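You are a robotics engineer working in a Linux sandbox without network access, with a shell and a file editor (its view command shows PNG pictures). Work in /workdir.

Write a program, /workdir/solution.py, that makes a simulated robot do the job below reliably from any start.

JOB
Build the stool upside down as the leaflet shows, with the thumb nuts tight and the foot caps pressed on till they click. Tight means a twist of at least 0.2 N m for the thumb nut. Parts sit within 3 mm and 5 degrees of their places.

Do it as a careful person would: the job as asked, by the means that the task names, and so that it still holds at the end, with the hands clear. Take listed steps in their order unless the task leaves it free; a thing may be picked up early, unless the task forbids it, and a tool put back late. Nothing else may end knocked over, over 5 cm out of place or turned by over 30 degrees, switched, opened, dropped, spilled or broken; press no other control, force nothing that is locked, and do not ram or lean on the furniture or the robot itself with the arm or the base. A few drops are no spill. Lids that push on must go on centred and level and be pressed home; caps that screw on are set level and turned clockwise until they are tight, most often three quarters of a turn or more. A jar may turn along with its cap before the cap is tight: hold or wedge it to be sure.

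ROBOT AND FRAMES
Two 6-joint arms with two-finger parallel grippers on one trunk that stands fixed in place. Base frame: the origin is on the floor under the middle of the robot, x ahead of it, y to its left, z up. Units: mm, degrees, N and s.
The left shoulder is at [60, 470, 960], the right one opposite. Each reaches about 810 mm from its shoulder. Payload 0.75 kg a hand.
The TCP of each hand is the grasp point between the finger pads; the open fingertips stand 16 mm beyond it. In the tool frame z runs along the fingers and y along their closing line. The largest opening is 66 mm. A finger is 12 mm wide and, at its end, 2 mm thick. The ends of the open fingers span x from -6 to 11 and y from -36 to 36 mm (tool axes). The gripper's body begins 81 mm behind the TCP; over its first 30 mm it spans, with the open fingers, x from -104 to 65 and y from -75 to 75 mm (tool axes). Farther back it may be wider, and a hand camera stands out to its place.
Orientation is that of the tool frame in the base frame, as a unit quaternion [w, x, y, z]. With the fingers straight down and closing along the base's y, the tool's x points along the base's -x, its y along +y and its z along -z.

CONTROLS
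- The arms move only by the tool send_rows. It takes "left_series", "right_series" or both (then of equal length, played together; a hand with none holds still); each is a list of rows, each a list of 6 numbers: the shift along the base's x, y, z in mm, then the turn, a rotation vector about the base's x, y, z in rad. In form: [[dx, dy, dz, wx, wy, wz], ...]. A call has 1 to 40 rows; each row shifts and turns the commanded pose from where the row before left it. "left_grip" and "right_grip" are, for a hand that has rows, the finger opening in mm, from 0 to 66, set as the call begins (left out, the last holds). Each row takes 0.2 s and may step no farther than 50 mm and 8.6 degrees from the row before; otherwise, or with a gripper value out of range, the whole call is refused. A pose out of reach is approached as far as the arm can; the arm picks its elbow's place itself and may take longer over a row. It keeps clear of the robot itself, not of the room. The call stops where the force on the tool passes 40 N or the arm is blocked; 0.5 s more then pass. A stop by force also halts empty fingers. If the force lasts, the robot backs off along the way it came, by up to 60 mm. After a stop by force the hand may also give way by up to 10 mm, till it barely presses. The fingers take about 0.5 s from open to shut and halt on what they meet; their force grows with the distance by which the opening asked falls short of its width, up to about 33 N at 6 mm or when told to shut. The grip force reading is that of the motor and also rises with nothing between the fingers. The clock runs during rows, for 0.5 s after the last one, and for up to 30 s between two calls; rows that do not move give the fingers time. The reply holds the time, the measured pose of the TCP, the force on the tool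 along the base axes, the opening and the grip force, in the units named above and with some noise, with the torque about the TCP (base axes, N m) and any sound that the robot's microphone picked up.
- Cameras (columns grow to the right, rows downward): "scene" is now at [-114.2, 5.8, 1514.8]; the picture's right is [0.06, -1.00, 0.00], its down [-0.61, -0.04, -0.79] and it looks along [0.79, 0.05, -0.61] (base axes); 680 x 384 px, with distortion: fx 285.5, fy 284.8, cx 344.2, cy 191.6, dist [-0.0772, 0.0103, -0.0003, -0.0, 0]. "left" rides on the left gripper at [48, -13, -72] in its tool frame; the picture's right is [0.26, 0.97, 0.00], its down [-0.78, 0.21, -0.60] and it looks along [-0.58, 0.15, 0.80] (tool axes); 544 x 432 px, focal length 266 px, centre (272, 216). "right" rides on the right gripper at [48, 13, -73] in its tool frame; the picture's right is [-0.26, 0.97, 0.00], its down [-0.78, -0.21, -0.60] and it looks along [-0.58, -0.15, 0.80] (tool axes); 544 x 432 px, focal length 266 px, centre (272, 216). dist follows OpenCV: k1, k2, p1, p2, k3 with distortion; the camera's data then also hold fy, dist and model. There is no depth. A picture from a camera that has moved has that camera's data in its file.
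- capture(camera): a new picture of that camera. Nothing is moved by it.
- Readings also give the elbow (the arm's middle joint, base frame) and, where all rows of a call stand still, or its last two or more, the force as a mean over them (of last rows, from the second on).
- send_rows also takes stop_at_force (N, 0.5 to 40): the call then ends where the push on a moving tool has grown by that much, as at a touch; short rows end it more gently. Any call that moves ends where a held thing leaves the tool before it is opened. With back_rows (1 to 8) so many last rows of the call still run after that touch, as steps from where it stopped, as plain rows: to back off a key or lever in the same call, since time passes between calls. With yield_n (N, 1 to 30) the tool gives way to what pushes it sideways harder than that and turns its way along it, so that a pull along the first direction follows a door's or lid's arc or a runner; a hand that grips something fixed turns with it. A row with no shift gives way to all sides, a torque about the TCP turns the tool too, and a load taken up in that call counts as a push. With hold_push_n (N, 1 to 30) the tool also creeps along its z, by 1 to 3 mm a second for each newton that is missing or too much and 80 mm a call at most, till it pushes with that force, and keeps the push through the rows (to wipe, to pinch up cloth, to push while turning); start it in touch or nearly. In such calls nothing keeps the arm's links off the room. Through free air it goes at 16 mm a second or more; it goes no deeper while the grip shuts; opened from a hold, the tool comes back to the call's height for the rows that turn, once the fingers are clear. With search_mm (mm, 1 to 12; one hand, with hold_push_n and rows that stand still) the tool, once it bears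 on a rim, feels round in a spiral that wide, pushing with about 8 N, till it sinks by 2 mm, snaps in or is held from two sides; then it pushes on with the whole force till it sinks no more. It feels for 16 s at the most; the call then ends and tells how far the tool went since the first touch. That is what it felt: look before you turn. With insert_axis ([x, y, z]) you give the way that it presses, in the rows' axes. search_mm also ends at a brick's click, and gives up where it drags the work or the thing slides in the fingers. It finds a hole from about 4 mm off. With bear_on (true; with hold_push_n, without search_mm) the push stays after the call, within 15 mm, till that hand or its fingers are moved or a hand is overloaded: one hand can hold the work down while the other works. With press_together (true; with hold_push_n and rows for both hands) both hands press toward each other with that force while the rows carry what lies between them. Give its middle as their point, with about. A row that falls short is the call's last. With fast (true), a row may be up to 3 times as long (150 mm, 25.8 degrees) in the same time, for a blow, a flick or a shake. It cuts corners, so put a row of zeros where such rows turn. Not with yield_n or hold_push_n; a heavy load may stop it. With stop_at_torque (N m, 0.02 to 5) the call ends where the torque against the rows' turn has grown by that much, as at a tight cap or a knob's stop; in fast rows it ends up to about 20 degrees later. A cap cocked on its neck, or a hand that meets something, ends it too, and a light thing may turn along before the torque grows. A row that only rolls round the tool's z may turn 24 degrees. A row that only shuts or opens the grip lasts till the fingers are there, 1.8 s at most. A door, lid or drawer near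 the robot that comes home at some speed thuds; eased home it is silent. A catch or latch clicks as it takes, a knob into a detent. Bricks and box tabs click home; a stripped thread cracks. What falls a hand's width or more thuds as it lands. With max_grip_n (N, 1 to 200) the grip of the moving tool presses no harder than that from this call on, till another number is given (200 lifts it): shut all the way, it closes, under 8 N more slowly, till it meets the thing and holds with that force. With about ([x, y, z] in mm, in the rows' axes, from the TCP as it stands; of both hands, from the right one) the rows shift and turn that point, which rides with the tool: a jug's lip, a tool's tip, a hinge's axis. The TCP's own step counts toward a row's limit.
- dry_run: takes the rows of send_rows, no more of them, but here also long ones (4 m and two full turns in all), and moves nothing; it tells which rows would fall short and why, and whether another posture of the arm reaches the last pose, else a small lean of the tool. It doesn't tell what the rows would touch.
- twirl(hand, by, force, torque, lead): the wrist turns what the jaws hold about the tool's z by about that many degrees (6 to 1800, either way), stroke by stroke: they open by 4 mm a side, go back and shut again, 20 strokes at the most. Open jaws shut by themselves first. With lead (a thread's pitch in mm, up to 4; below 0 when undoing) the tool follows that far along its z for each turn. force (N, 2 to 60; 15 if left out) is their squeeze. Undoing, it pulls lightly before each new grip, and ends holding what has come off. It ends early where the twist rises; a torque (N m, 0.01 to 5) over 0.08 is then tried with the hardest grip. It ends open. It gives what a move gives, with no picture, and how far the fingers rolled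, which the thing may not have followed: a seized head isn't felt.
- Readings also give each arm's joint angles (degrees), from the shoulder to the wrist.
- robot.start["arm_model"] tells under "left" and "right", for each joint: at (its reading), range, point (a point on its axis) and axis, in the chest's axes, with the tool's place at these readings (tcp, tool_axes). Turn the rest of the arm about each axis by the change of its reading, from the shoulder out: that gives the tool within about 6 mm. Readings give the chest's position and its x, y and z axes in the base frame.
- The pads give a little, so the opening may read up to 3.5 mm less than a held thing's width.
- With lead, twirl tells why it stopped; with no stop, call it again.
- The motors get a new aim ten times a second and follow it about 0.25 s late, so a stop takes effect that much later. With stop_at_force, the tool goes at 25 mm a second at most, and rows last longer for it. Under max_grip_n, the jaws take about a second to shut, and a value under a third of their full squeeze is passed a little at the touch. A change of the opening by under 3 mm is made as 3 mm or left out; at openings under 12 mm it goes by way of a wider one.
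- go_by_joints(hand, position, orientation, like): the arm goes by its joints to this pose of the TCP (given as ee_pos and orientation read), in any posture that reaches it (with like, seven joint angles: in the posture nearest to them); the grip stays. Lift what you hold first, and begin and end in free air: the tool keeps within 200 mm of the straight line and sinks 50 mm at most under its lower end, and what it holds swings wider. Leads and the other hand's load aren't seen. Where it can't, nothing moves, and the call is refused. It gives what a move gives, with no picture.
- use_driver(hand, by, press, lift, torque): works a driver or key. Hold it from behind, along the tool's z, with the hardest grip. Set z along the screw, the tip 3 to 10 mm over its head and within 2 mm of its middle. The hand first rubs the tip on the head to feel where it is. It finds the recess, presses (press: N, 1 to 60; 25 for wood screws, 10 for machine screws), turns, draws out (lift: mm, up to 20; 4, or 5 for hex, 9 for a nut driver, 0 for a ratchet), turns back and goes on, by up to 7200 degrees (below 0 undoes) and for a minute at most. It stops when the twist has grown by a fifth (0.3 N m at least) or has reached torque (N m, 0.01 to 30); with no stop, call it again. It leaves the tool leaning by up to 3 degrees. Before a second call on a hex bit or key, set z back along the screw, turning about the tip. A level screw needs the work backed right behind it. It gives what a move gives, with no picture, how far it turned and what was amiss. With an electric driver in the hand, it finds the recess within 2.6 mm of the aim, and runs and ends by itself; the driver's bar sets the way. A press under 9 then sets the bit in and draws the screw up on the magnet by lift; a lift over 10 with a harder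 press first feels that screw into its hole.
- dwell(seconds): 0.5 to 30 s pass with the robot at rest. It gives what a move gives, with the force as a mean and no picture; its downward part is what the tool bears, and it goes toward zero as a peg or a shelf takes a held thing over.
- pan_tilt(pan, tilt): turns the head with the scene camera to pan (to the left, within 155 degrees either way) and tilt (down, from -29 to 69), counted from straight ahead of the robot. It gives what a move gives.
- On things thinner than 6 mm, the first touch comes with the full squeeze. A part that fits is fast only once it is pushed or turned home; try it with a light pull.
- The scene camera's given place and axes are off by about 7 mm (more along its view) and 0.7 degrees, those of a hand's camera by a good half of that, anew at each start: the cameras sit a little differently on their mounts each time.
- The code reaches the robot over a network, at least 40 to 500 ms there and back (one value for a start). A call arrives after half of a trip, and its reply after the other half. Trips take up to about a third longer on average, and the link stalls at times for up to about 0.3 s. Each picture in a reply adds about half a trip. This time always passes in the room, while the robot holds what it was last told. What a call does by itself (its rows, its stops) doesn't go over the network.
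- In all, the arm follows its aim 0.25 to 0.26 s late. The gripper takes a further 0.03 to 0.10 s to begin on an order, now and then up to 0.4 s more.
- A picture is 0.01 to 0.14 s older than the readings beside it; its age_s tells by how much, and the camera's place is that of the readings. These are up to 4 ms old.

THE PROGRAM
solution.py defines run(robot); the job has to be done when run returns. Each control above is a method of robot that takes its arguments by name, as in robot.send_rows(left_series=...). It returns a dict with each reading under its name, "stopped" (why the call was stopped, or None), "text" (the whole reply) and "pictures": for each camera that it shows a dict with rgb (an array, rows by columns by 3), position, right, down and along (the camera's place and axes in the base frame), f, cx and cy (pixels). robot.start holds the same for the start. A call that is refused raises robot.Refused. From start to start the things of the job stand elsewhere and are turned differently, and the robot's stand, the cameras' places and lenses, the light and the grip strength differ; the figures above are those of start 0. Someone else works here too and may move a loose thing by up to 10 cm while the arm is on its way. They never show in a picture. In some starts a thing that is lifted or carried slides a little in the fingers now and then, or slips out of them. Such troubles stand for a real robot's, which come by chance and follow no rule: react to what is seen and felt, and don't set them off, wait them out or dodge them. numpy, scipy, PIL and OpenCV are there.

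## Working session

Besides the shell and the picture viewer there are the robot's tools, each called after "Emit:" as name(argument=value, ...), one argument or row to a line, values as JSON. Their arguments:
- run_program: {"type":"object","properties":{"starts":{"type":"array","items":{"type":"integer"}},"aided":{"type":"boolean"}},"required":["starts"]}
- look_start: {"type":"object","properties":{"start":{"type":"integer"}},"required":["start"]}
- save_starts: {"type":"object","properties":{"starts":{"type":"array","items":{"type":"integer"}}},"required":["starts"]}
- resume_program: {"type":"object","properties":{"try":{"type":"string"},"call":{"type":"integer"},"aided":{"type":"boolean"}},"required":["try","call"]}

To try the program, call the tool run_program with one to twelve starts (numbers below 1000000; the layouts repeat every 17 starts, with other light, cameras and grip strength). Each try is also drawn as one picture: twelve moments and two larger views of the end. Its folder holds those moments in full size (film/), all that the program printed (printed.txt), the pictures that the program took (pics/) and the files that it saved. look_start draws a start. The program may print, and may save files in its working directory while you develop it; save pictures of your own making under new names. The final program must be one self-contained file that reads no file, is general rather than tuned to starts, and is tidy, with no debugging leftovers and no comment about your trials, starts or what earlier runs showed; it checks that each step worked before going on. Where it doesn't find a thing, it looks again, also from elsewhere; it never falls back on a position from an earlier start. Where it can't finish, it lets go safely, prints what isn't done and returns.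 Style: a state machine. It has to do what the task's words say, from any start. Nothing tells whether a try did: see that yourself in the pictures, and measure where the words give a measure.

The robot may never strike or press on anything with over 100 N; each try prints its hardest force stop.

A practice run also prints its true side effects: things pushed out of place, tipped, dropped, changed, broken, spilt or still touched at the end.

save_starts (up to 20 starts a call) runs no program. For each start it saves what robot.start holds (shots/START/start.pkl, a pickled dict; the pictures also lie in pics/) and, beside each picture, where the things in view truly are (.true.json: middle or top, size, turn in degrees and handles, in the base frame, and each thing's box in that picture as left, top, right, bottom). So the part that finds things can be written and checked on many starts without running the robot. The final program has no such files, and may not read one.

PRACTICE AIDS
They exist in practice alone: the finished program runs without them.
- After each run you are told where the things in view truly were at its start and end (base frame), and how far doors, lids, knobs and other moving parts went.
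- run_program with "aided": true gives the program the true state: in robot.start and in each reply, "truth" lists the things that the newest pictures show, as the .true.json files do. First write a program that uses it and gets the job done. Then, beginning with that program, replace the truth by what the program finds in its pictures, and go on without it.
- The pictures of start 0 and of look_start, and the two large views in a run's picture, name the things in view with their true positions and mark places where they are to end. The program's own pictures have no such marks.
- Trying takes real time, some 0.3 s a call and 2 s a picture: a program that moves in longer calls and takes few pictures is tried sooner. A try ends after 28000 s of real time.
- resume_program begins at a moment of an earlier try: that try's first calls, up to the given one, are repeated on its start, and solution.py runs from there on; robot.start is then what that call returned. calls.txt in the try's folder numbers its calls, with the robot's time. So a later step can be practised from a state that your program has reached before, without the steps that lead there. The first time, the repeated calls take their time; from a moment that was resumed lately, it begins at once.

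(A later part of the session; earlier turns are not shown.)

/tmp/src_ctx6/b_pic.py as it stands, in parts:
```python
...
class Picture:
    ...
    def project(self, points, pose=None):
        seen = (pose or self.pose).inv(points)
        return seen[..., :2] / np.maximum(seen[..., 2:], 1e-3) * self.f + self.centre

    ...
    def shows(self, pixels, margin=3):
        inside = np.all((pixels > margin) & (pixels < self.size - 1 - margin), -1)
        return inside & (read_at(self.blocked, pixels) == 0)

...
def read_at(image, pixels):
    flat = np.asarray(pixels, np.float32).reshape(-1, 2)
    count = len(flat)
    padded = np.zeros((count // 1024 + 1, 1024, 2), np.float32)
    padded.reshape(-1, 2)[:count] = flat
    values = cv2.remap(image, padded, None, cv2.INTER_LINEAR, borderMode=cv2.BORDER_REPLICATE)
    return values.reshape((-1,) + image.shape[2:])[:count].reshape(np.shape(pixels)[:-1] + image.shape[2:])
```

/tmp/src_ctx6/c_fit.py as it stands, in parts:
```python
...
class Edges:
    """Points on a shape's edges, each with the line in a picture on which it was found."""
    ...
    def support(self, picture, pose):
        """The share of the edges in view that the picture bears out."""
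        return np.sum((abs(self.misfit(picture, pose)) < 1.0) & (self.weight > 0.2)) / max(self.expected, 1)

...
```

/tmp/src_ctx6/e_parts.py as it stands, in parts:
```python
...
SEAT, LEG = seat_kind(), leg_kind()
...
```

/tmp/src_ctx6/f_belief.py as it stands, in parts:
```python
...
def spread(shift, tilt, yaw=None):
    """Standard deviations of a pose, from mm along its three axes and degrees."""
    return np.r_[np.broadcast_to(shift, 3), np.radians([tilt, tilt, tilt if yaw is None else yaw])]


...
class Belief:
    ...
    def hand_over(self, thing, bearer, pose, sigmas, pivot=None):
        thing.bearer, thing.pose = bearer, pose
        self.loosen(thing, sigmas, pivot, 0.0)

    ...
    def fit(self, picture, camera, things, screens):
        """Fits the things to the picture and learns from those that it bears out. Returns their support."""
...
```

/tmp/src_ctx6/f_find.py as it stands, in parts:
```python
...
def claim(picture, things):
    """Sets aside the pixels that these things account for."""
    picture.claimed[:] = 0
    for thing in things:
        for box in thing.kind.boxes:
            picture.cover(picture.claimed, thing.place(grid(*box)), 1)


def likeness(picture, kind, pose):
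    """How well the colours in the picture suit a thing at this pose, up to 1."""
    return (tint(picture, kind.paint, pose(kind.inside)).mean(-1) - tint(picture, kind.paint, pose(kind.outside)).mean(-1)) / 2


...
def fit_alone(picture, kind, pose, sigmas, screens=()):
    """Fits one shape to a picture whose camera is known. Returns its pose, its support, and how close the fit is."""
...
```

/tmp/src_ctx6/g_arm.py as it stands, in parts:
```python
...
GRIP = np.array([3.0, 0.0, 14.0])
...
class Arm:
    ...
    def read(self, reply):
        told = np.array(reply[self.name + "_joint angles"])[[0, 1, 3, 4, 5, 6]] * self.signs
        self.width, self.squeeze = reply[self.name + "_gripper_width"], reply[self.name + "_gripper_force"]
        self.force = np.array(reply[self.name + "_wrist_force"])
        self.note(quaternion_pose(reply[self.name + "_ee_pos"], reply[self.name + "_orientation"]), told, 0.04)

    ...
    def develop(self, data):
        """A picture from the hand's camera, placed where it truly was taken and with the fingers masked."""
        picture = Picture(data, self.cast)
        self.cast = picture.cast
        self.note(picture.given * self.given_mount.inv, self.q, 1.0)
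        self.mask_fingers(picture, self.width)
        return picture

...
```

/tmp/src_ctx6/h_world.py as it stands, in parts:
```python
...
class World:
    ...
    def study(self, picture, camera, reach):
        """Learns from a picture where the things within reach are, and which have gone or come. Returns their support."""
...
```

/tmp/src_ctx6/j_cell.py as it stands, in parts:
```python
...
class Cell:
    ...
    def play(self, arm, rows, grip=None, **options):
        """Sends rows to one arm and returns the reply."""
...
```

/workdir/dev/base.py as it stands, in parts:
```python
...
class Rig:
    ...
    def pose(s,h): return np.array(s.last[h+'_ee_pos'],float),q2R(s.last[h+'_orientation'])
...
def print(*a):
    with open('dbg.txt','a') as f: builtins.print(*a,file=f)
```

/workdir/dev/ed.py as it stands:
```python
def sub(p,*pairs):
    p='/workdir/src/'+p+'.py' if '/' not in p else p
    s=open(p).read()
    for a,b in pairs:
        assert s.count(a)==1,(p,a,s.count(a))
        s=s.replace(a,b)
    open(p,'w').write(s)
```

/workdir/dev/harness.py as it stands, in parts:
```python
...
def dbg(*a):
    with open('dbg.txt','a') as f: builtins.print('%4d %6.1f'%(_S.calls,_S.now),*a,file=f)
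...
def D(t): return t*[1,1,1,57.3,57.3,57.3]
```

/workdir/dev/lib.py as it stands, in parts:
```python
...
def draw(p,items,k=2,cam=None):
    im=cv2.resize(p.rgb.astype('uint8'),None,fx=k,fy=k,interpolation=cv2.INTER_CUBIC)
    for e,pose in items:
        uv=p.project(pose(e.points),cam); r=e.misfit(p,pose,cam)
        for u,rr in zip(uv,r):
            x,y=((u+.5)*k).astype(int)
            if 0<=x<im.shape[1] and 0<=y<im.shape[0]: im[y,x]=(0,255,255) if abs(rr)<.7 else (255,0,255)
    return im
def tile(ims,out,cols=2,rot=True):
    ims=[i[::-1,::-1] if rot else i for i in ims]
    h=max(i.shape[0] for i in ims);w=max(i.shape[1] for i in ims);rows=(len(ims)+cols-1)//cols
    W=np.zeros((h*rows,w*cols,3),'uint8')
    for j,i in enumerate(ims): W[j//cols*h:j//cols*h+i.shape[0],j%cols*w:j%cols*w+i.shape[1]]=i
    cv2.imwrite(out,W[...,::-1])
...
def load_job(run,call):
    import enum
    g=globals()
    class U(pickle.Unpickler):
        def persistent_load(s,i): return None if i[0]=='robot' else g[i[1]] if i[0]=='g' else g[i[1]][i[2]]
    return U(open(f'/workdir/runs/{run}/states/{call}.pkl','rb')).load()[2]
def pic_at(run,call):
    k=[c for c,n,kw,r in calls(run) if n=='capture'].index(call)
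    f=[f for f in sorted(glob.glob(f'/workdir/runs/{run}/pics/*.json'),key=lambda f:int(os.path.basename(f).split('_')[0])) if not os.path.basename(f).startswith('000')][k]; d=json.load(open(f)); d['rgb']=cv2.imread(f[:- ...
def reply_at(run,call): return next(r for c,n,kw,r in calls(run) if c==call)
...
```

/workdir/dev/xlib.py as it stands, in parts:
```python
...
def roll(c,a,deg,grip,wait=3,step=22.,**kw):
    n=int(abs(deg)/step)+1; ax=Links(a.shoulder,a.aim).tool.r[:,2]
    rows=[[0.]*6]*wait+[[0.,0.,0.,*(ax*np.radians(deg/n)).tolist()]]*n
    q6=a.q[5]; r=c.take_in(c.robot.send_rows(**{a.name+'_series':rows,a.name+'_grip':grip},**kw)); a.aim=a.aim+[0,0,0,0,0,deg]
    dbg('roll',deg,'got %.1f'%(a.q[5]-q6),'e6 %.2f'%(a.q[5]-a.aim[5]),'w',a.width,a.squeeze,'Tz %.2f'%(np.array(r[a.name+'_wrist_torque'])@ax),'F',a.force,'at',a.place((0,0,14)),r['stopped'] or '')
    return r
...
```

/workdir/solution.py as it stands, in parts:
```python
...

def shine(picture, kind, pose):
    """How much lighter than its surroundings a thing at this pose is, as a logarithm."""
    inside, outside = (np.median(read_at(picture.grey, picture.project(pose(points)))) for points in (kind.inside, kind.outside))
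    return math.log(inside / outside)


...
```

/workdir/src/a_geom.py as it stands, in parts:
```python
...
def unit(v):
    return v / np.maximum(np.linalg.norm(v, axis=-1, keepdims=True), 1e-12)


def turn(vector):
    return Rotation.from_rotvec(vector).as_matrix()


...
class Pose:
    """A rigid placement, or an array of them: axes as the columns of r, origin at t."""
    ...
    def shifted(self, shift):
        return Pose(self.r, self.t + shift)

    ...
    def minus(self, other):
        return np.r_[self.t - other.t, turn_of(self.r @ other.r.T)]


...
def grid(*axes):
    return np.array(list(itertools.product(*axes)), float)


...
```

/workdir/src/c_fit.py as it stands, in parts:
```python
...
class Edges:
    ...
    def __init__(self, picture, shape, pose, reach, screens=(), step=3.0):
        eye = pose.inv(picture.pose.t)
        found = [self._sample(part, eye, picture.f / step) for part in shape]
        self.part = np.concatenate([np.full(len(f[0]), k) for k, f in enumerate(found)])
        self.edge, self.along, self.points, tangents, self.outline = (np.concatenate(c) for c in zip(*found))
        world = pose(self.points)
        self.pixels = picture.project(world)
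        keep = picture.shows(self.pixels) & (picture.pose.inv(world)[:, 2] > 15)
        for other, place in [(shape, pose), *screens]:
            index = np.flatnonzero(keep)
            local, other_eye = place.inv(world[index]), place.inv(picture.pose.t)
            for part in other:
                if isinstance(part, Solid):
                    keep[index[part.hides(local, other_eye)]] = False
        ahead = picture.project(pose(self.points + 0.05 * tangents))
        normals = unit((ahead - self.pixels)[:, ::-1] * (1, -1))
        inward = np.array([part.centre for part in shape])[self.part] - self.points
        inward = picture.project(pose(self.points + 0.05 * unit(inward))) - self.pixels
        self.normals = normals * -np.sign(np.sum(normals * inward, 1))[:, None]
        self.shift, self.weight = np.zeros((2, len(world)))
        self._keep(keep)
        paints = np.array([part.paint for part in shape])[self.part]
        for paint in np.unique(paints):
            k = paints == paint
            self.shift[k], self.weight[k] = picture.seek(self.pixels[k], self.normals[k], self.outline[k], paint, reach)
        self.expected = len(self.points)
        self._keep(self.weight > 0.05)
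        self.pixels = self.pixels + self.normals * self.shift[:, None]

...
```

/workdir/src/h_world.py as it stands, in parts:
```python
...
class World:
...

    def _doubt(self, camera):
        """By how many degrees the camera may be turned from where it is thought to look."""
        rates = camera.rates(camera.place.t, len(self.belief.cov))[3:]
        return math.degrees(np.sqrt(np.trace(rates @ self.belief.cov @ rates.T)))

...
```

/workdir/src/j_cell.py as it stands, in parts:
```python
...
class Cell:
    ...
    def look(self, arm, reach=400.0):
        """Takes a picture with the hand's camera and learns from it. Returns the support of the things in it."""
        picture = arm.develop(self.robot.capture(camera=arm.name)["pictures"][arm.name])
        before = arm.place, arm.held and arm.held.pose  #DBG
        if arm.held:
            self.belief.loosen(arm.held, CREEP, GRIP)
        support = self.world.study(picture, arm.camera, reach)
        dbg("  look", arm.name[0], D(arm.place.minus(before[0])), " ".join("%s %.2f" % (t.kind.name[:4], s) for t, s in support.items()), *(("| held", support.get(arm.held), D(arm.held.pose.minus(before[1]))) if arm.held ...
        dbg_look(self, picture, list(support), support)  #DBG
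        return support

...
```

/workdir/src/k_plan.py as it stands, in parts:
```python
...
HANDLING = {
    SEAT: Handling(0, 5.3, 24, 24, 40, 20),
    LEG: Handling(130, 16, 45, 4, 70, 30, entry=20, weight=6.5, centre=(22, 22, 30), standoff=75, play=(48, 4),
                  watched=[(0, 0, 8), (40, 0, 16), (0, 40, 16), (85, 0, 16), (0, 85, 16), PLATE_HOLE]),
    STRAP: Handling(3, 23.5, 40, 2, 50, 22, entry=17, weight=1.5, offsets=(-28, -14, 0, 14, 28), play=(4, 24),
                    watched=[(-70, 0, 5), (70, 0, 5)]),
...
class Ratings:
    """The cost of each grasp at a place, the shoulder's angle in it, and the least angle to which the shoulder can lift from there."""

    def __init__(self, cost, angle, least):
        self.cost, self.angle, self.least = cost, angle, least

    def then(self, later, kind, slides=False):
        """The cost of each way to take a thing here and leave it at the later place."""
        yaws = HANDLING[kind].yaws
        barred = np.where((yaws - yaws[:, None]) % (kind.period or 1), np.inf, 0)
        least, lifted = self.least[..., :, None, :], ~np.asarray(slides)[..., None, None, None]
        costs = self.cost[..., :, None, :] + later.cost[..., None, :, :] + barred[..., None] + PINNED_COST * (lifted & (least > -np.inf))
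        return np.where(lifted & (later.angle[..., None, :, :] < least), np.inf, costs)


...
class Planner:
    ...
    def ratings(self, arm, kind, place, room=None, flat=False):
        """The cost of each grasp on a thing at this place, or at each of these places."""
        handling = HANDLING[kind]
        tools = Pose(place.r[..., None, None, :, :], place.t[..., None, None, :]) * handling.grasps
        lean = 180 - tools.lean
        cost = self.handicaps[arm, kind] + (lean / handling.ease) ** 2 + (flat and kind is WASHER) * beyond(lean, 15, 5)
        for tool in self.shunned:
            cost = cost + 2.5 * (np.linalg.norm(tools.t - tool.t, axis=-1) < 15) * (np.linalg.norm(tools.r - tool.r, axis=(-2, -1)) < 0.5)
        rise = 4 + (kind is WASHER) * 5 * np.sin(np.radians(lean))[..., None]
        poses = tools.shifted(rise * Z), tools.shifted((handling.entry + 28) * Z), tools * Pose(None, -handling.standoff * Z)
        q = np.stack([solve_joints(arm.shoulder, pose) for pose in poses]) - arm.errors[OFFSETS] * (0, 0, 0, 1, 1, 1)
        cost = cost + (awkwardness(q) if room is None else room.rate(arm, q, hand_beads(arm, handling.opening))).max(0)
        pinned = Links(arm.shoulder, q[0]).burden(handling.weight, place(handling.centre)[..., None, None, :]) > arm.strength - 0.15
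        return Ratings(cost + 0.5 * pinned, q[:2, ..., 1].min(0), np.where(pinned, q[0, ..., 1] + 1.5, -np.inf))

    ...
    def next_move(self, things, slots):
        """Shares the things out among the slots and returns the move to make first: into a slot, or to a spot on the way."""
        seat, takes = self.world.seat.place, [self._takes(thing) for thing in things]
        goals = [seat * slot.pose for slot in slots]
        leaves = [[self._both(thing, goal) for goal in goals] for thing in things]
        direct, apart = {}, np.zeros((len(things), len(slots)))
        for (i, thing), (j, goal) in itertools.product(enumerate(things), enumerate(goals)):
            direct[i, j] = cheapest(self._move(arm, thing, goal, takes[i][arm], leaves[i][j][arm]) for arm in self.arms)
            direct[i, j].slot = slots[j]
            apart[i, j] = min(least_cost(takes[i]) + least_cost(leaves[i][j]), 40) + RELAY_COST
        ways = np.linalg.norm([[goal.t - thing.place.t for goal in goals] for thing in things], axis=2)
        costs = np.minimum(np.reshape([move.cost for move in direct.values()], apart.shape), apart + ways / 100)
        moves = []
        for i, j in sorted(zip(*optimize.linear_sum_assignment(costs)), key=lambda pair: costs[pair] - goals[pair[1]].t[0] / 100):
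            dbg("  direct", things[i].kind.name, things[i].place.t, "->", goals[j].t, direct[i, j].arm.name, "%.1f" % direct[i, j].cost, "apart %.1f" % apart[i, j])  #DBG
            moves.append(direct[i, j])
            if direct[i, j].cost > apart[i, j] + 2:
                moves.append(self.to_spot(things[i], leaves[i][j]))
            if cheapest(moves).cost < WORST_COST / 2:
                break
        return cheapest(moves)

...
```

```bash
cd /workdir; cat > /tmp/e1.py <<'EOF'
exec(open('/workdir/dev/ed.py').read())
sub('k_plan',('''    """The cost of each grasp at a place, the shoulder's angle in it, and the least angle to which the shoulder can lift from there."""

    def __init__(self, cost, angle, least):
        self.cost, self.angle, self.least = cost, angle, least
''','''    """For each grasp at a place: its cost, the hand's roll, the shoulder's angle and the least angle to which it can lift from there."""

    def __init__(self, cost, roll, angle, least):
        self.cost, self.roll, self.angle, self.least = cost, roll, angle, least
'''),
('''        return np.where(lifted & (later.angle[..., None, :, :] < least), np.inf, costs)
''','''        unwinds = abs(later.roll[..., None, :, :] - self.roll[..., :, None, :]) > 150
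        return np.where(np.where(lifted, later.angle[..., None, :, :] < least, unwinds), np.inf, costs)
'''),
("return Ratings(cost + 0.5 * pinned, q[:2","return Ratings(cost + 0.5 * pinned, q[0, ..., 5], q[:2"))
EOF
python3 /tmp/e1.py; python3 dev/t9.py -l 0 5 9 | sed 's/P\[[^]]*\]//; s/  */ /g' | cut -c1-170
```

```text
0 seat [608. 68. 740.] -3 reach 770
 shift [-150. 30. 0.] ['cap'] 643
 cap l cost 4.3 tilt -0 [407. 220.] -> [430. 330.] SPOT j3 102 110 0.4s [11 gap 35][12 gap 40]
 shift [-150. 30. 0.] [] 643
 leg r cost 1.8 tilt 5 [ 524. -471.] -> [327. -20.] slot j3 91 67 0.1s [9 gap 29][18 gap 24 B 9.8 11.4 miss 0 q3 61 q5 67..83]
 leg l cost 6.9 tilt -20 [656. 548.] -> [589. 216.] slot j3 63 46 0.1s [13 gap 30][27 gap 26 B 12.5 12.4 miss 0 q3 38 q5 66..106]
 leg r cost 23.6 tilt 30 [ 661. -171.] -> [ 556. -283.] SPOT j3 40 99 1.5s [16 gap 31][SLIDE 153 mm 26 deg B 13.7 10.3 q5 29 q4 -17..8]
 leg r cost 12.4 tilt -50 [ 556. -283.] -> [576. -33.] slot j3 65 45 1.6s [11 gap 30][32 gap 26 B 12.0 13.4 miss 0 q3 40 q5 64..128]
 leg l cost 24.3 tilt -40 [756. 401.] -> [658. 565.] SPOT j3 48 75 1.8s [14 gap 40][SLIDE 191 mm -7 deg B 13.8 11.9 q5 42 q4 -43..-23]
 leg l cost 8.3 tilt -15 [658. 565.] -> [542. 642.] SPOT j3 48 89 1.6s [6 gap 29][SLIDE 139 mm 30 deg B 12.7 10.3 q5 52 q4 -11..-8]
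 leg l cost 2.9 tilt -20 [542. 642.] -> [340. 229.] slot j3 94 123 0.0s [2 gap 29][38 gap 26 B 10.0 6.6 miss 0 q3 86 q5 52..90]
5 seat [450. 100. 740.] 0 reach 637
 leg l cost 4.2 tilt -15 [591. 428.] -> [575. 225.] slot j3 71 54 0.1s [10 gap 27][15 gap 7 B 11.4 12.0 miss 0 q3 40 q5 77..100]
 leg l cost 2.8 tilt -20 [551. 583.] -> [325. 225.] slot j3 94 124 0.1s [13 gap 22][34 gap 26 B 9.9 6.5 miss 0 q3 90 q5 54..87]
 leg r cost 5.5 tilt 10 [490. -93.] -> [ 420. -170.] SPOT j3 55 93 1.8s [16 gap 27][SLIDE 104 mm 3 deg B 12.3 9.8 q5 57 q4 -8..-8]
 leg r cost 0.9 tilt -0 [ 420. -170.] -> [325. -25.] slot j3 86 65 0.0s [5 gap 27][12 gap 26 B 9.9 11.5 miss 0 q3 59 q5 74..86]
 leg r cost 25.9 tilt 40 [ 706. -207.] -> [ 645. -405.] SPOT j3 47 88 1.8s [12 gap 26][SLIDE 208 mm 26 deg B 13.9 11.5 q5 24 q4 -21..40]
 leg r cost 13.8 tilt -15 [ 645. -405.] -> [ 435. -465.] SPOT j3 62 116 1.7s [9 gap 29][SLIDE 218 mm 30 deg B 12.3 7.5 q5 51 q4 7..18]
 leg r cost 9.5 tilt -45 [ 435. -465.] -> [575. -25.] slot j3 88 45 0.0s [14 gap 27][21 gap 26 B 9.5 13.5 miss 0 q3 40 q5 45..99]
9 seat [508. -26. 740.] 3 reach 666
 shift [-20. 10. 0.] [] 644
 leg r cost 1.1 tilt -0 [ 414. -573.] -> [ 370. -147.] slot j3 111 89 0.1s [17 gap 26][18 gap 25 B 7.8 9.7 miss 0 q3 84 q5 66..76]
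 leg r cost 17.0 tilt -30 [ 688. -314.] -> [ 532. -425.] SPOT j3 49 111 1.7s [13 gap 28][SLIDE 192 mm -19 deg B 13.1 8.8 q5 32 q4 24..32]
 leg r cost 5.5 tilt -25 [ 532. -425.] -> [357. 102.] slot j3 107 45 0.1s [2 gap 31][23 gap 25 B 8.8 13.1 miss 0 q3 36 q5 44..74]
 leg l cost 17.0 tilt 20 [619. 191.] -> [592. 232.] SPOT j3 52 68 1.7s [15 gap 30][SLIDE 49 mm 18 deg B 12.8 11.8 q5 57 q4 5..12]
 leg l cost 8.6 tilt -35 [592. 232.] -> [606. 115.] slot j3 63 54 0.0s [9 gap 25][23 gap 24 B 12.1 12.9 miss 0 q3 48 q5 63..118]
 leg l cost 55.9 tilt -65 [790. 284.] -> [598. 278.] SPOT j3 39 70 2.1s [18 gap 27][SLIDE 192 mm -45 deg B 14.7 12.0 q5 36 q4 -76..-67]
 leg l cost 35.1 tilt 10 [598. 278.] -> [508. 308.] SPOT j3 60 92 2.2s [11 gap 25][SLIDE 95 mm 16 deg B 12.3 10.1 q5 55 q4 1..5]
 leg l cost 33.8 tilt -15 [508. 308.] -> [508. 308.] SPOT j3 89 89 2.2s [7 gap 29][SLIDE 0 mm 0 deg B 10.1 10.1 q5 62 q4 -16..-16]
 leg l cost 33.8 tilt -15 [508. 308.] -> [508. 308.] SPOT j3 89 89 2.2s [1 gap 29][SLIDE 0 mm 0 deg B 10.1 10.1 q5 62 q4 -16..-16]
 leg l cost 33.8 tilt -15 [508. 308.] -> [508. 308.] SPOT j3 89 89 2.1s [1 gap 29][SLIDE 0 mm 0 deg B 10.1 10.1 q5 62 q4 -16..-16]
 leg l cost 33.8 tilt -15 [508. 308.] -> [508. 308.] SPOT j3 89 89 2.1s [1 gap 29][SLIDE 0 mm 0 deg B 10.1 10.1 q5 62 q4 -16..-16]
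 leg l cost 33.8 tilt -15 [508. 308.] -> [508. 308.] SPOT j3 89 89 2.0s [1 gap 29][SLIDE 0 mm 0 deg B 10.1 10.1 q5 62 q4 -16..-16]
```

```bash
cd /workdir; cat > /tmp/e1.py <<'EOF'
exec(open('/workdir/dev/ed.py').read())
sub('k_plan',("apart.shape), apart + ways / 100)","apart.shape), apart + ways / 100)\n        costs += (ways / 170) ** 2 * (things[0].kind is LEG)"))
EOF
python3 /tmp/e1.py; python3 dev/t9.py -l 9 | sed 's/P\[[^]]*\]//; s/  */ /g' | cut -c1-170; grep -h "held" runs/024_start7/dbg.txt | awk '{for(i=1;i<=NF;i++) if($i=="held") printf "%s:%s ", $1, substr($(i+1),1,4)}' | cut -c1-1500; echo; grep -h PICK runs/024_start7/dbg.txt | grep -v "===" | cut -c1-100
```

```text
9 seat [508. -26. 740.] 3 reach 666
 shift [-20. 10. 0.] [] 644
 leg r cost 1.1 tilt -0 [ 414. -573.] -> [ 370. -147.] slot j3 111 89 0.1s [17 gap 26][18 gap 25 B 7.8 9.7 miss 0 q3 84 q5 66..76]
 leg r cost 17.0 tilt -30 [ 688. -314.] -> [ 532. -425.] SPOT j3 49 111 1.6s [13 gap 28][SLIDE 192 mm -19 deg B 13.1 8.8 q5 32 q4 24..32]
 leg r cost 8.7 tilt -30 [ 532. -425.] -> [ 619. -134.] slot j3 65 51 0.1s [10 gap 26][26 gap 24 B 11.3 13.0 miss 0 q3 44 q5 63..113]
 leg l cost 11.4 tilt 20 [619. 191.] -> [568. 395.] SPOT j3 52 85 1.8s [15 gap 30][SLIDE 210 mm -42 deg B 12.8 10.6 q5 51 q4 -20..5]
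 leg l cost 3.1 tilt -25 [568. 395.] -> [357. 102.] slot j3 92 104 0.0s [8 gap 27][29 gap 24 B 10.0 9.0 miss 0 q3 89 q5 52..93]
 leg l cost 37.0 tilt -65 [790. 284.] -> [705. 372.] SPOT j3 39 64 1.6s [13 gap 21][SLIDE 123 mm -15 deg B 14.7 13.0 q5 36 q4 -77..-67]
 leg l cost 11.7 tilt -40 [705. 372.] -> [606. 115.] slot j3 67 39 0.0s [14 gap 30][37 gap 27 B 13.1 13.3 miss 0 q3 31 q5 46..120]
34:0.74 42:0.75 61:0.61 64:0.61 90:0.79 92:0.72 94:0.73 96:0.70 136:0.67 138:0.58 140:0.59 144:0.58 176:0.67 187:0.67 205:0.59 210:0.61 234:0.64 257:0.64 276:0.67 278:0.65 280:0.66 281:0.66 307:0.62 315:0.57 332:0.64 349:0.37 378:0.78 383:0.79 399:0.66 410:0.63 428:0.66 430:0.66 432:0.67 433:0.67 456:0.71 458:0.84 460:0.78 461:0.75 484:0.68 486:0.78 488:0.73 489:0.73 515:0.88 517:0.59 519:0.84 522:0.82 547:0.88 549:0.48 551:0.46 553:0.44 569:0.88 571:0.94 598:0.69 600:0.74 602:0.72 603:0.81 620:0.56 622:0.80 648:0.92 650:0.75 652:0.90 653:0.86 676:0.37 678:0.76 680:0.80 681:0.77 721:thin 780:thin 

  23   41.5 PICK leg [550.57 286.13 740.27] left cost 5.0 tilt 25 to [589.52 172.3  762.36] slot
  49   86.8 PICK leg [540.66 289.17 739.75] left cost 6.3 tilt 15 to [509.86 309.86 739.7 ] spot
  81  139.8 PICK leg [511.67 309.48 739.68] left cost 2.1 tilt 20 to [589.93 172.02 761.27] slot
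 124  200.7 PICK leg [ 502.15 -301.92  739.33] right cost 7.9 tilt 35 to [590.53 -78.11 761.14] slot
 164  262.3 PICK leg [ 640.3  -246.89  739.12] right cost 1.9 tilt 20 to [340.31 -79.51 760.98] slot
 193  316.1 PICK leg [ 601.27 -250.92  739.09] right cost 1.3 tilt 15 to [340.64 -78.9  761.01] slot
 224  366.2 PICK leg [ 553.89 -223.18  739.14] right cost 1.5 tilt 5 to [341.32 -79.3  761.06] slot
 265  433.7 PICK leg [ 503.91 -215.63  739.14] right cost 1.4 tilt 0 to [341.44 -79.27 761.06] slot
 296  479.3 PICK leg [670.44 432.74 739.19] left cost 1.9 tilt 15 to [339.95 170.97 761.36] slot
 322  526.0 PICK leg [624.33 424.72 739.14] left cost 1.9 tilt 20 to [340.5  171.68 761.26] slot
 368  596.9 PICK leg [623.89 395.71 738.95] left cost 2.6 tilt 20 to [340.84 171.57 761.11] slot
 389  635.6 PICK leg [590.32 370.2  738.85] left cost 1.3 tilt 15 to [340.63 171.11 761.08] slot
 417  689.1 PICK leg [498.2  344.38 738.97] left cost 1.5 tilt 5 to [340.81 171.18 761.09] slot
 447  733.3 PICK strap [388.08 343.85 753.  ] left cost 1.9 tilt 0 to [395.86  45.64 763.84] slot
 475  774.9 PICK strap [440.72 333.49 752.61] left cost 5.8 tilt 25 to [535.57  46.15 763.6 ] slot
 501  810.4 PICK washer [ 395.69 -269.87  756.63] right cost 0.6 tilt 0 to [396.26 -24.34 768.72] sl
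 535  862.5 PICK washer [ 386.43 -319.28  756.76] right cost 5.1 tilt 25 to [536.45 -22.55 768.73] s
 560  899.9 PICK washer [ 414.47 -171.36  756.74] right cost 5.5 tilt 0 to [280.   -60.   738.69] sp
 583  939.0 PICK washer [280.65 -59.2  738.67] left cost 1.7 tilt 10 to [535.85 118.01 768.7 ] slot
 610  987.6 PICK washer [ 404.81 -222.77  756.71] right cost 4.6 tilt 0 to [280.   -30.   738.73] sp
 634 1028.8 PICK washer [280.72 -28.61 738.67] left cost 0.5 tilt 0 to [396.14 116.47 768.8 ] slot
 666 1079.7 PICK nut [ 301.53 -148.15  738.67] right cost 0.4 tilt 0 to [396.51 -23.77 770.81] slot
```

```bash
cd /workdir; cat > /tmp/e1.py <<'EOF'
exec(open('/workdir/dev/ed.py').read())
sub('h_world',('''    def _doubt(self, camera):
''','''    def find_in_hand(self, picture, arm, play, support):
        """Looks for a held thing where it may have slid or swung in the fingers. Returns its support."""
        thing, others = arm.held, [t for t in self.things if t.kind is arm.held.kind and t is not arm.held]
        up = thing.pose.r[:, 2]
        across = unit(np.cross(Y, up))
        tries = grid(np.linspace(-play[0], 4, 14), np.linspace(-play[1], play[1], 7), range(-24, 25, 3), (-5, 0, 5))
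        swings = Pose(turn(np.radians(tries[:, 2:] @ [Y, across])), GRIP) * Pose(None, -GRIP)
        places = arm.place * swings * thing.pose.shifted(tries[:, :2] @ [up, across])
        claim(picture, others)
        likeliest = np.argsort(0.002 * np.linalg.norm(tries, axis=1) - likeness(picture, thing.kind, places))[:6]
        place, better, _ = max((fit_alone(picture, thing.kind, places[k], spread(3, 3)) for k in likeliest), key=lambda fit: fit[1])
        dbg("  in hand", "%.2f -> %.2f" % (support, better), D((arm.place.inv * place).minus(thing.pose)))  #DBG
        if better < max(support + 0.15, 0.45):
            return support
        self.belief.hand_over(thing, arm, arm.place.inv * place, spread(1.5, 1.5), GRIP)
        return self.belief.fit(picture, arm.camera, [thing], [thing]).get(thing, 0.0)

    def _doubt(self, camera):
'''))
sub('j_cell',('''        support = self.world.study(picture, arm.camera, reach)
''','''        support = self.world.study(picture, arm.camera, reach)
        if support.get(arm.held, 1) < 0.55:
            support[arm.held] = self.world.find_in_hand(picture, arm, HANDLING[arm.held.kind].play, support[arm.held])
'''))
EOF
python3 /tmp/e1.py; grep -n "held\|===\|UPSET" runs/024_start3/dbg.txt | sed 's/look.*| held/held/' | cut -c1-110 | head -50; ls runs/024_start3/states | sort -n | head -30 | xargs
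```

```text
1:   0    0.0 === SURVEY cpu 0 19:25:40
103:  23   38.9 === CHOOSE cpu 5 19:26:06
105:  23   38.9 === PICK cpu 5 19:26:07
126:  34   56.2   held 0.6485849056603774 [ 0.74  0.08 -0.11 -0.01  0.08  0.06]
127:  34   56.2 === FIT cpu 6 19:26:18
130:  36   59.0   held 0.6438679245283019 [-0.11  0.02 -0.14  0.   -0.07  0.06]
132:  38   60.8   held 0.6462264150943396 [-0.05 -0.05 -0.08  0.02 -0.06 -0.01]
137:  42   64.3   held 0.6462264150943396 [-0.02  0.01 -0.04 -0.02 -0.02  0.02]
161:  55   79.9 === CHECK cpu 6 19:26:37
164:  56   79.9 === CHOOSE cpu 7 19:26:38
166:  56   79.9 === PICK cpu 7 19:26:38
185:  70  103.5   held 0.6746987951807228 [ 3.15  2.95  1.13 -1.07  1.02 -0.36]
186:  70  103.5 === FIT cpu 8 19:26:54
189:  72  107.3   held 0.6790123456790124 [ 0.38  0.53  0.13 -0.22  0.21 -0.02]
191:  74  109.1   held 0.6993865030674846 [-0.05  0.05  0.03 -0.02 -0.01  0.01]
195:  78  112.6   held 0.6832298136645962 [ 0.03  0.06  0.03 -0.03  0.02  0.01]
261: 112  148.1   held 0.6234567901234568 [-2.66 -0.14 -1.26  0.07 -1.22 -0.03]
263: 114  149.8   held 0.6111111111111112 [-0.11 -0.    0.15 -0.   -0.01  0.02]
264: 115  149.8   held 0.5740740740740741 [ 0.02  0.02 -0.01 -0.01  0.01  0.01]
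310: 139  177.4 === CHECK cpu 10 19:28:00
321: 144  185.8 UPSET CHECK Upset('the leg does not sit right')
322: 144  185.8 === REGROUP cpu 10 19:28:07
325: 148  190.5 === CHOOSE cpu 11 19:28:10
327: 148  190.5 === PICK cpu 11 19:28:10
343: 162  209.8   held 0.2902208201892745 [-0.    0.    0.   -0.01 -0.   -0.01]
344: 162  209.8 === FIT cpu 11 19:28:24
348: 164  212.6 UPSET FIT Upset('stopped in row 5 (right hand): the arm was blocked; the commanded pose is now
349: 164  212.6 === REGROUP cpu 11 19:28:27
352: 165  214.4 === SET_DOWN cpu 12 19:28:29
356: 167  218.9 UPSET SET_DOWN Upset('stopped in row 9 (right hand): the arm was blocked; the commanded pose i
357: 167  218.9 === REGROUP cpu 13 19:28:34
360: 168  220.8 === SET_DOWN cpu 13 19:28:36
364: 170  224.1 UPSET SET_DOWN Upset('stopped in row 4 (right hand): the arm was blocked; the commanded pose i
365: 170  224.1 === REGROUP cpu 14 19:28:40
368: 171  226.0 === SET_DOWN cpu 14 19:28:42
372: 173  229.4 UPSET SET_DOWN Upset('stopped in row 4 (right hand): the arm was blocked; the commanded pose i
373: 173  229.4 === REGROUP cpu 15 19:28:45
376: 174  231.2 === SET_DOWN cpu 16 19:28:47
380: 176  234.7 UPSET SET_DOWN Upset('stopped in row 5 (right hand): the arm was blocked; the commanded pose i
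381: 176  234.7 === REGROUP cpu 16 19:28:51
384: 177  236.6 === SET_DOWN cpu 17 19:28:53
389: 179  238.8   held 0.6091205211726385 [ 1.79  0.38  3.41  0.11  0.81 -0.17]
404: 186  248.1 === CHOOSE cpu 18 19:29:04
406: 186  248.1 === PICK cpu 18 19:29:04
425: 197  268.4   held 0.7098445595854922 [-0.32  0.07  0.14 -0.11  0.1  -0.  ]
426: 197  268.4 === FIT cpu 19 19:29:20
430: 199  271.6   held 0.7052631578947368 [-0.12  0.13 -0.06 -0.   -0.01 -0.07]
433: 201  273.4   held 0.7120418848167539 [-0.05  0.17 -0.09  0.01 -0.03 -0.11]
436: 203  274.7   held 0.6701570680628273 [-0.09  0.06 -0.06  0.02 -0.04 -0.05]
467: 214  288.3 === CHECK cpu 20 19:29:40
0.pkl 23.pkl 34.pkl 55.pkl 56.pkl 70.pkl 139.pkl 144.pkl 148.pkl 162.pkl 164.pkl 165.pkl 167.pkl 168.pkl 170.pkl 171.pkl 173.pkl 174.pkl 176.pkl 177.pkl 186.pkl 197.pkl 214.pkl 215.pkl 226.pkl 228.pkl 229.pkl 246.pkl 256.pkl 258.pkl
```

```bash
cd /workdir; grep -n "held\|===\|UPSET" runs/024_start3/dbg.txt | sed 's/look.*| held/held/' | cut -c1-110 | sed -n '51,75p'; cat > /tmp/b.py <<'EOF'
exec(open('/workdir/dev/lib.py').read())
import time
def dbg(*a): print(*a)
ims=[]
for run,c in [('024_start3',162),('024_start3',226),('024_start3',256)]:
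    job=load_job(run,c); arm=next((a for a in job.arms if a.held),None)
    if arm is None: continue
    p=arm.develop(pic_at(run,c)); t0=time.time()
    e=Edges(p,LEG.shape,arm.held.place,2); s=e.support(p,arm.held.place)
    print(c,job.world.find_in_hand(p,arm,HANDLING[LEG].play,s),time.time()-t0)
    ims.append(draw(p,[(Edges(p,LEG.shape,arm.held.place,2),arm.held.place)],1))
tile(ims,'/tmp/m.png',3)
EOF
python3 /tmp/b.py
```

```text
470: 215  288.3 === CHOOSE cpu 20 19:29:41
472: 215  288.3 === PICK cpu 20 19:29:41
492: 226  303.4   held 0.6657681940700808 [-0.57 -0.53 -0.11  0.28 -0.03  0.05]
493: 226  303.4 === FIT cpu 20 19:29:53
497: 228  305.9 UPSET FIT Upset('stopped in row 4 (right hand): the arm was blocked; the commanded pose is now
498: 228  305.9 === REGROUP cpu 20 19:29:55
501: 229  307.8 === SET_DOWN cpu 21 19:29:57
505: 231  312.7   held 0.3443526170798898 [-4.47 -0.12  0.04  0.1  -1.69  0.19]
545: 246  329.8 === CHOOSE cpu 22 19:30:17
547: 246  329.8 === PICK cpu 22 19:30:17
565: 256  343.5   held 0.6997084548104956 [-0.72  0.63 -0.11 -0.19 -0.31  0.02]
566: 256  343.5 === FIT cpu 22 19:30:27
570: 258  346.4 UPSET FIT Upset('stopped in row 5 (right hand): the arm was blocked; the commanded pose is now
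571: 258  346.4 === REGROUP cpu 22 19:30:29
574: 259  348.3 === SET_DOWN cpu 23 19:30:31
578: 261  352.1 UPSET SET_DOWN Upset('stopped in row 8 (right hand): the arm was blocked; the commanded pose i
579: 261  352.1 === REGROUP cpu 23 19:30:34
582: 262  354.0 === SET_DOWN cpu 24 19:30:36
586: 264  357.1 UPSET SET_DOWN Upset('stopped in row 4 (right hand): the arm was blocked; the commanded pose i
587: 264  357.1 === REGROUP cpu 24 19:30:38
590: 265  358.9 === SET_DOWN cpu 25 19:30:41
594: 267  362.2 UPSET SET_DOWN Upset('stopped in row 5 (right hand): the arm was blocked; the commanded pose i
595: 267  362.2 === REGROUP cpu 25 19:30:43
598: 268  364.1 === SET_DOWN cpu 25 19:30:45
602: 270  366.9 UPSET SET_DOWN Upset('stopped in row 4 (right hand): the arm was blocked; the commanded pose i
  in hand 0.18 -> 0.19 [18.66 -8.43 10.8   2.04  9.82  3.52]
162 0.18238993710691823 0.1069633960723877
  in hand 0.66 -> 0.36 [-0.1  -8.   -0.42  4.09 -0.14  0.41]
226 0.660377358490566 0.11022186279296875
  in hand 0.70 -> 0.66 [ 0.18  0.22 -1.11 -0.02  0.26  0.03]
256 0.7026239067055393 0.11133217811584473
```

```bash
cd /workdir; grep -n "held\|===\|UPSET" runs/024_start3/dbg.txt | sed 's/look.*| held/held/' | cut -c1-100 | sed -n '76,200p' | grep -B1 -A1 "held 0.[0-4]" | head -50
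```

```text
764: 335  462.6 === SET_DOWN cpu 33 19:32:11
768: 337  465.5   held 0.46875 [ 3.4  -1.56  1.33  0.65  1.29  0.13]
803: 349  479.2 === CHOOSE cpu 33 19:32:25
805: 349  479.2 === PICK cpu 33 19:32:25
837: 360  499.2   held 0.2524271844660194 [-0.    0.   -0.    0.01  0.01  0.  ]
838: 360  499.2 === FIT cpu 35 19:32:37
844: 362  504.0   held 0.10514018691588785 [-0.    0.    0.   -0.02 -0.    0.  ]
848: 364  506.4   held 0.0947867298578199 [-0.  0.  0.  0.  0. -0.]
858: 368  510.0   held 0.10926365795724466 [ 0.  0.  0. -0. -0.  0.]
892: 380  524.8 === CHECK cpu 36 19:33:11
```

View /tmp/m.png

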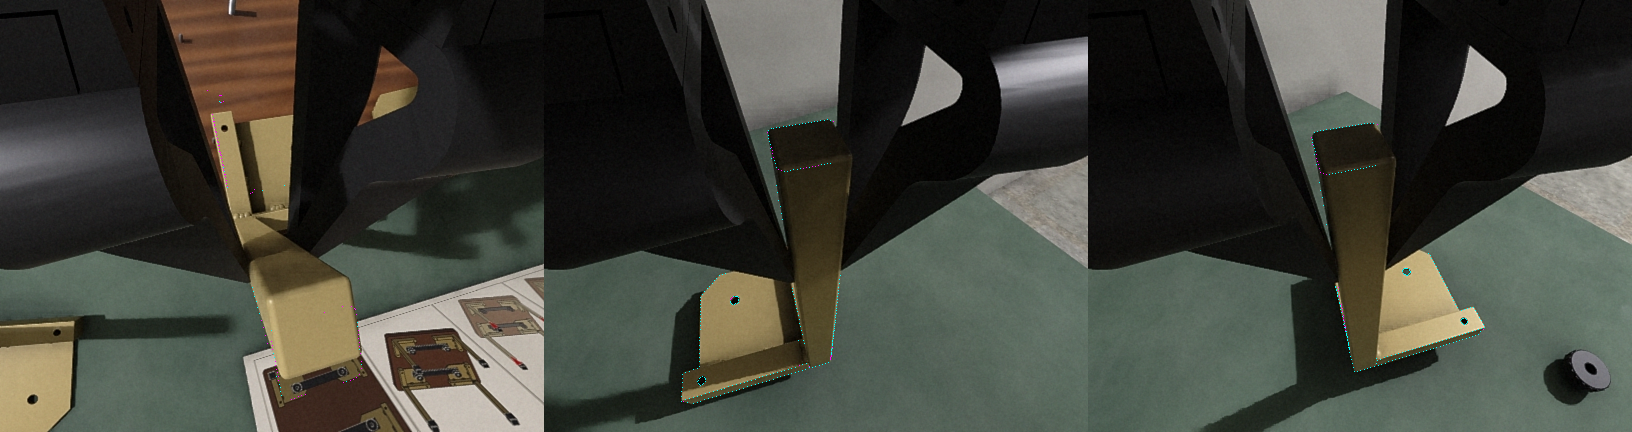

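```bash
cd /workdir; cat > /tmp/b.py <<'EOF'
exec(open('/workdir/dev/lib.py').read())
import time
ims=[]
def refind(picture,arm,play,N=12):
        thing=arm.held
        up = thing.pose.r[:, 2]
        across = unit(np.cross(Y, up))
        tries = grid(np.linspace(-play[0], 4, 14), np.linspace(-play[1], play[1], 5), range(-24, 25, 2), (-6,-3, 0,3, 6))
        swings = Pose(turn(np.radians(tries[:, 2:] @ [Y, across])), GRIP) * Pose(None, -GRIP)
        places = arm.place * swings * thing.pose.shifted(tries[:, :2] @ [up, across])
        seen=picture.project(places(np.vstack([thing.kind.inside])))
        L=likeness(picture, thing.kind, places)
        order=np.argsort(-L); out=[]
        for k in order:
            if all(abs(seen[k]-seen[j]).max()>8 for j in out): out.append(k)
            if len(out)==N: break
        res=[]
        for k in out:
            f=fit_alone(picture, thing.kind, places[k], spread(4, 4)); f=fit_alone(picture, thing.kind, f[0], spread(4, 4)); res.append(f)
        print(' '.join('%.2f/%.2f'%(L[k],f[1]) for k,f in zip(out,res)))
        b=max(res,key=lambda f:f[1]); print(D((arm.place.inv*b[0]).minus(thing.pose)),tries[out[res.index(b)]]); return b[0]
for run,s,c in [('024_start3',162,162),('024_start3',226,226),('024_start3',360,360),('024_start3',360,362),('024_start3',360,364),('024_start3',229,231)]:
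    job=load_job(run,s); arm=next((a for a in job.arms if a.held),None)
    if c!=s: arm.read(reply_at(run,c-1))
    p=arm.develop(pic_at(run,c)); t0=time.time()
    pl=refind(p,arm,(48,6)); print(c,time.time()-t0)
    ims.append(draw(p,[(Edges(p,LEG.shape,pl,2),pl)],1))
tile(ims,'/tmp/m.png',3)
EOF
python3 /tmp/b.py
```

```text
0.43/0.18 0.43/0.20 0.43/0.38 0.43/0.31 0.42/0.40 0.42/0.28 0.42/0.27 0.42/0.16 0.42/0.36 0.42/0.18 0.41/0.18 0.41/0.42
[ 4.31  2.11 20.7  -0.71  8.38 -0.14] [-20.   0.   8.   0.]
162 0.3766353130340576
0.62/0.14 0.62/0.38 0.62/0.36 0.62/0.27 0.61/0.37 0.61/0.25 0.61/0.20 0.61/0.18 0.61/0.51 0.61/0.41 0.61/0.15 0.60/0.19
[ 0.38 -0.66 -2.91 -0.04  1.35 -0.24] [0. 6. 4. 0.]
226 0.386091947555542
0.75/0.37 0.75/0.62 0.75/0.58 0.74/0.59 0.74/0.63 0.74/0.36 0.72/0.31 0.72/0.26 0.71/0.36 0.71/0.41 0.71/0.30 0.71/0.55
[-21.34  -3.8   36.95   1.61  -3.39  -0.06] [-24.   0.  -4.  -3.]
360 0.39571166038513184
0.64/0.31 0.64/0.20 0.63/0.21 0.63/0.25 0.62/0.27 0.61/0.21 0.61/0.20 0.61/0.18 0.60/0.35 0.60/0.19 0.60/0.56 0.60/0.32
[ 48.7  -12.21  50.65   3.82  18.85  -1.31] [-44.  -6.  18.  -3.]
362 0.36045384407043457
0.60/0.59 0.60/0.33 0.59/0.22 0.59/0.21 0.58/0.71 0.58/0.22 0.58/0.58 0.58/0.30 0.57/0.20 0.57/0.34 0.57/0.36 0.57/0.72
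[ 55.22 -11.85  49.51   4.06  23.39  -1.84] [-44.   0.  22.  -3.]
364 0.3664212226867676
0.62/0.16 0.61/0.24 0.60/0.20 0.60/0.09 0.60/0.19 0.60/0.18 0.60/0.12 0.60/0.38 0.60/0.22 0.60/0.26 0.60/0.24 0.60/0.31
[-4.75  0.02  1.72 -0.   -1.23 -0.02] [-4.  3.  0.  0.]
231 0.4285879135131836
```

View /tmp/m.png

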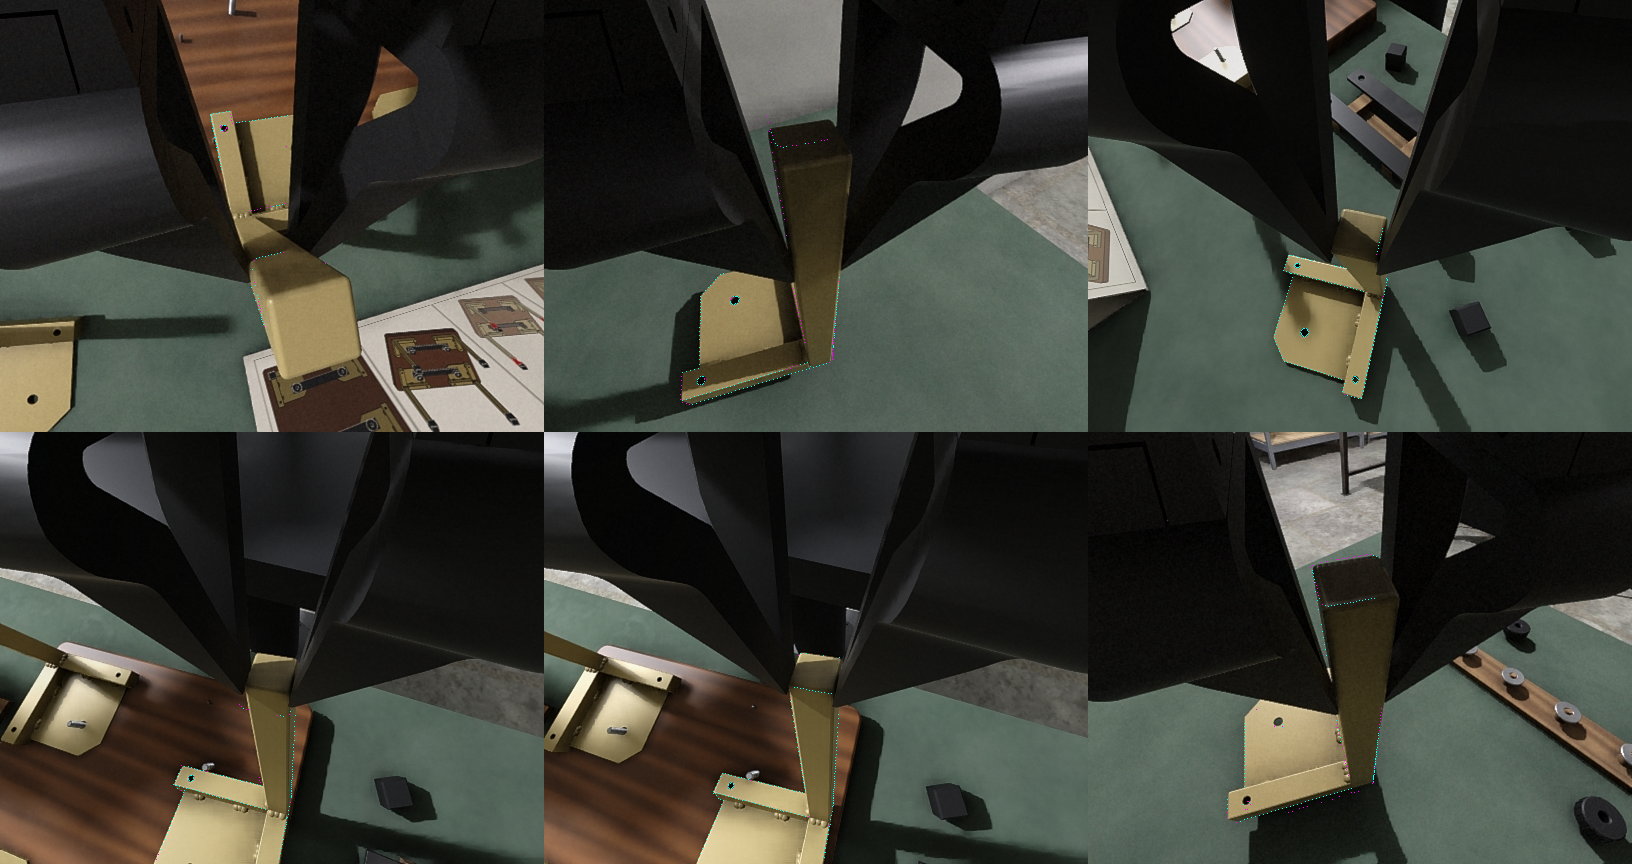

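```bash
cd /workdir; cat > /tmp/e1.py <<'EOF'
exec(open('/workdir/dev/ed.py').read())
sub('c_fit',("        self.expected = len(self.points)\n","        self.expected, self.rim = len(self.points), (self.points[self.outline], self.normals[self.outline])\n"))
s=open('/workdir/src/h_world.py').read()
a=s.index('    def find_in_hand'); b=s.index('    def _doubt')
s=s[:a]+'''    def find_in_hand(self, picture, arm, play, support):
        """Looks for a held thing where it may have slid or swung in the fingers. Returns its support."""
        thing, dice = arm.held, np.random.default_rng(0)
        axes = np.array([thing.pose.r[:, 2], unit(np.cross(Y, thing.pose.r[:, 2])), Y])
        low, high = np.array([(-play[0], -play[1], -5, -25), (4, play[1], 5, 25)])
        tries = dice.uniform(low, high, (3000, 4))
        for reach in (9, 6, 4, 2.5):
            swings = Pose(turn(np.radians(tries[:, 2:] @ axes[1:])), GRIP) * Pose(None, -GRIP)
            places = arm.place * swings * thing.pose.shifted(tries[:, :2] @ axes[:2])
            best = np.argsort(-contrast(picture, thing.kind, thing.place if reach > 6 else place, places, reach))[:int(8 * reach)]
            place = places[best[0]]
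            tries = dice.normal(tries[dice.choice(best, 1500)], reach * (high - low) / 200)
        place, better, _ = fit_alone(picture, thing.kind, place, spread(3, 3))
        dbg("  in hand", "%.2f -> %.2f" % (support, better), D((arm.place.inv * place).minus(thing.pose)))  #DBG
        if better < max(support + 0.12, 0.42):
            return support
        self.belief.hand_over(thing, arm, arm.place.inv * place, spread(1.5, 1.5), GRIP)
        return self.belief.fit(picture, arm.camera, [thing], [thing]).get(thing, 0.0)

'''+s[b:]
open('/workdir/src/h_world.py','w').write(s)
sub('f_find',('''def shine(''','''def contrast(picture, kind, near, poses, reach):
    """For each of many poses near one, how well the colour changes across the thing's outline, within so many pixels."""
    points, normals = Edges(picture, kind.shape, near, 2, step=5.0).rim
    pixels = picture.project(poses(points))
    shade = cv2.GaussianBlur(picture.paint[kind.paint], (0, 0), reach / 2.5)
    inner, outer = (read_at(shade, pixels + side * reach * normals / 2) for side in (-1, 1))
    return np.sum((inner - outer) * picture.shows(pixels), -1)


def shine('''))
EOF
python3 /tmp/e1.py; cat > /tmp/b.py <<'EOF'
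exec(open('/workdir/dev/lib.py').read())
import time
def dbg(*a): print(*a)
ims=[]
for run,s,c in [('024_start3',162,162),('024_start3',226,226),('024_start3',360,360),('024_start3',360,362),('024_start3',360,364),('024_start3',229,231)]+[('024_start7',k,k) for k in (456,484,515,547,676)]:
    job=load_job(run,s); arm=next((a for a in job.arms if a.held),None)
    if c!=s: arm.read(reply_at(run,c-1))
    p=arm.develop(pic_at(run,c)); t0=time.time(); K=arm.held.kind
    if run[-1]=='7': arm.held.pose=arm.held.pose.shifted(-3*arm.held.pose.r[:,2]+X*2)
    s=Edges(p,K.shape,arm.held.place,2).support(p,arm.held.place)
    print(c,K.name,'%.2f'%job.world.find_in_hand(p,arm,HANDLING[K].play,s),'%.2fs'%(time.time()-t0))
    pl=arm.held.place; ims.append(draw(p,[(Edges(p,K.shape,pl,2),pl)],1))
tile(ims[:6],'/tmp/m.png',3)
EOF
python3 /tmp/b.py
```

```text
  in hand 0.18 -> 0.60 [13.62  2.06 14.7  -0.78  7.97 -0.39]
162 leg 0.61 0.15s
  in hand 0.66 -> 0.68 [-0.02  0.01 -0.    0.01 -0.01 -0.01]
226 leg 0.66 0.12s
  in hand 0.07 -> 0.69 [-21.77  -3.65  38.44   1.61  -2.27  -0.15]
360 leg 0.69 0.17s
  in hand 0.07 -> 0.68 [ 49.29 -12.34  50.72   4.22  21.46  -1.24]
362 leg 0.67 0.13s
  in hand 0.06 -> 0.72 [ 55.23 -11.86  49.46   4.06  23.39  -1.82]
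364 leg 0.71 0.14s
  in hand 0.19 -> 0.65 [-7.84 -0.57  0.75  0.28 -3.14  0.24]
231 leg 0.62 0.17s
  in hand 0.40 -> 0.46 [-0.25  0.79  1.23 -5.63 -0.9  -0.12]
456 strap 0.40 0.08s
  in hand 0.20 -> 0.66 [-2.91  0.04 -2.91  1.88 -0.08 -0.85]
484 strap 0.68 0.10s
  in hand 0.11 -> 0.90 [-2.21 -0.26 -2.66  3.98  2.22  0.44]
515 washer 0.90 0.05s
  in hand 0.10 -> 0.88 [-0.98 -0.18 -2.11 -0.77  0.45 -0.26]
547 washer 0.81 0.05s
  in hand 0.06 -> 0.42 [ -8.09  -1.6   -0.57   6.13 -21.9   -0.24]
676 nut 0.33 0.07s
```

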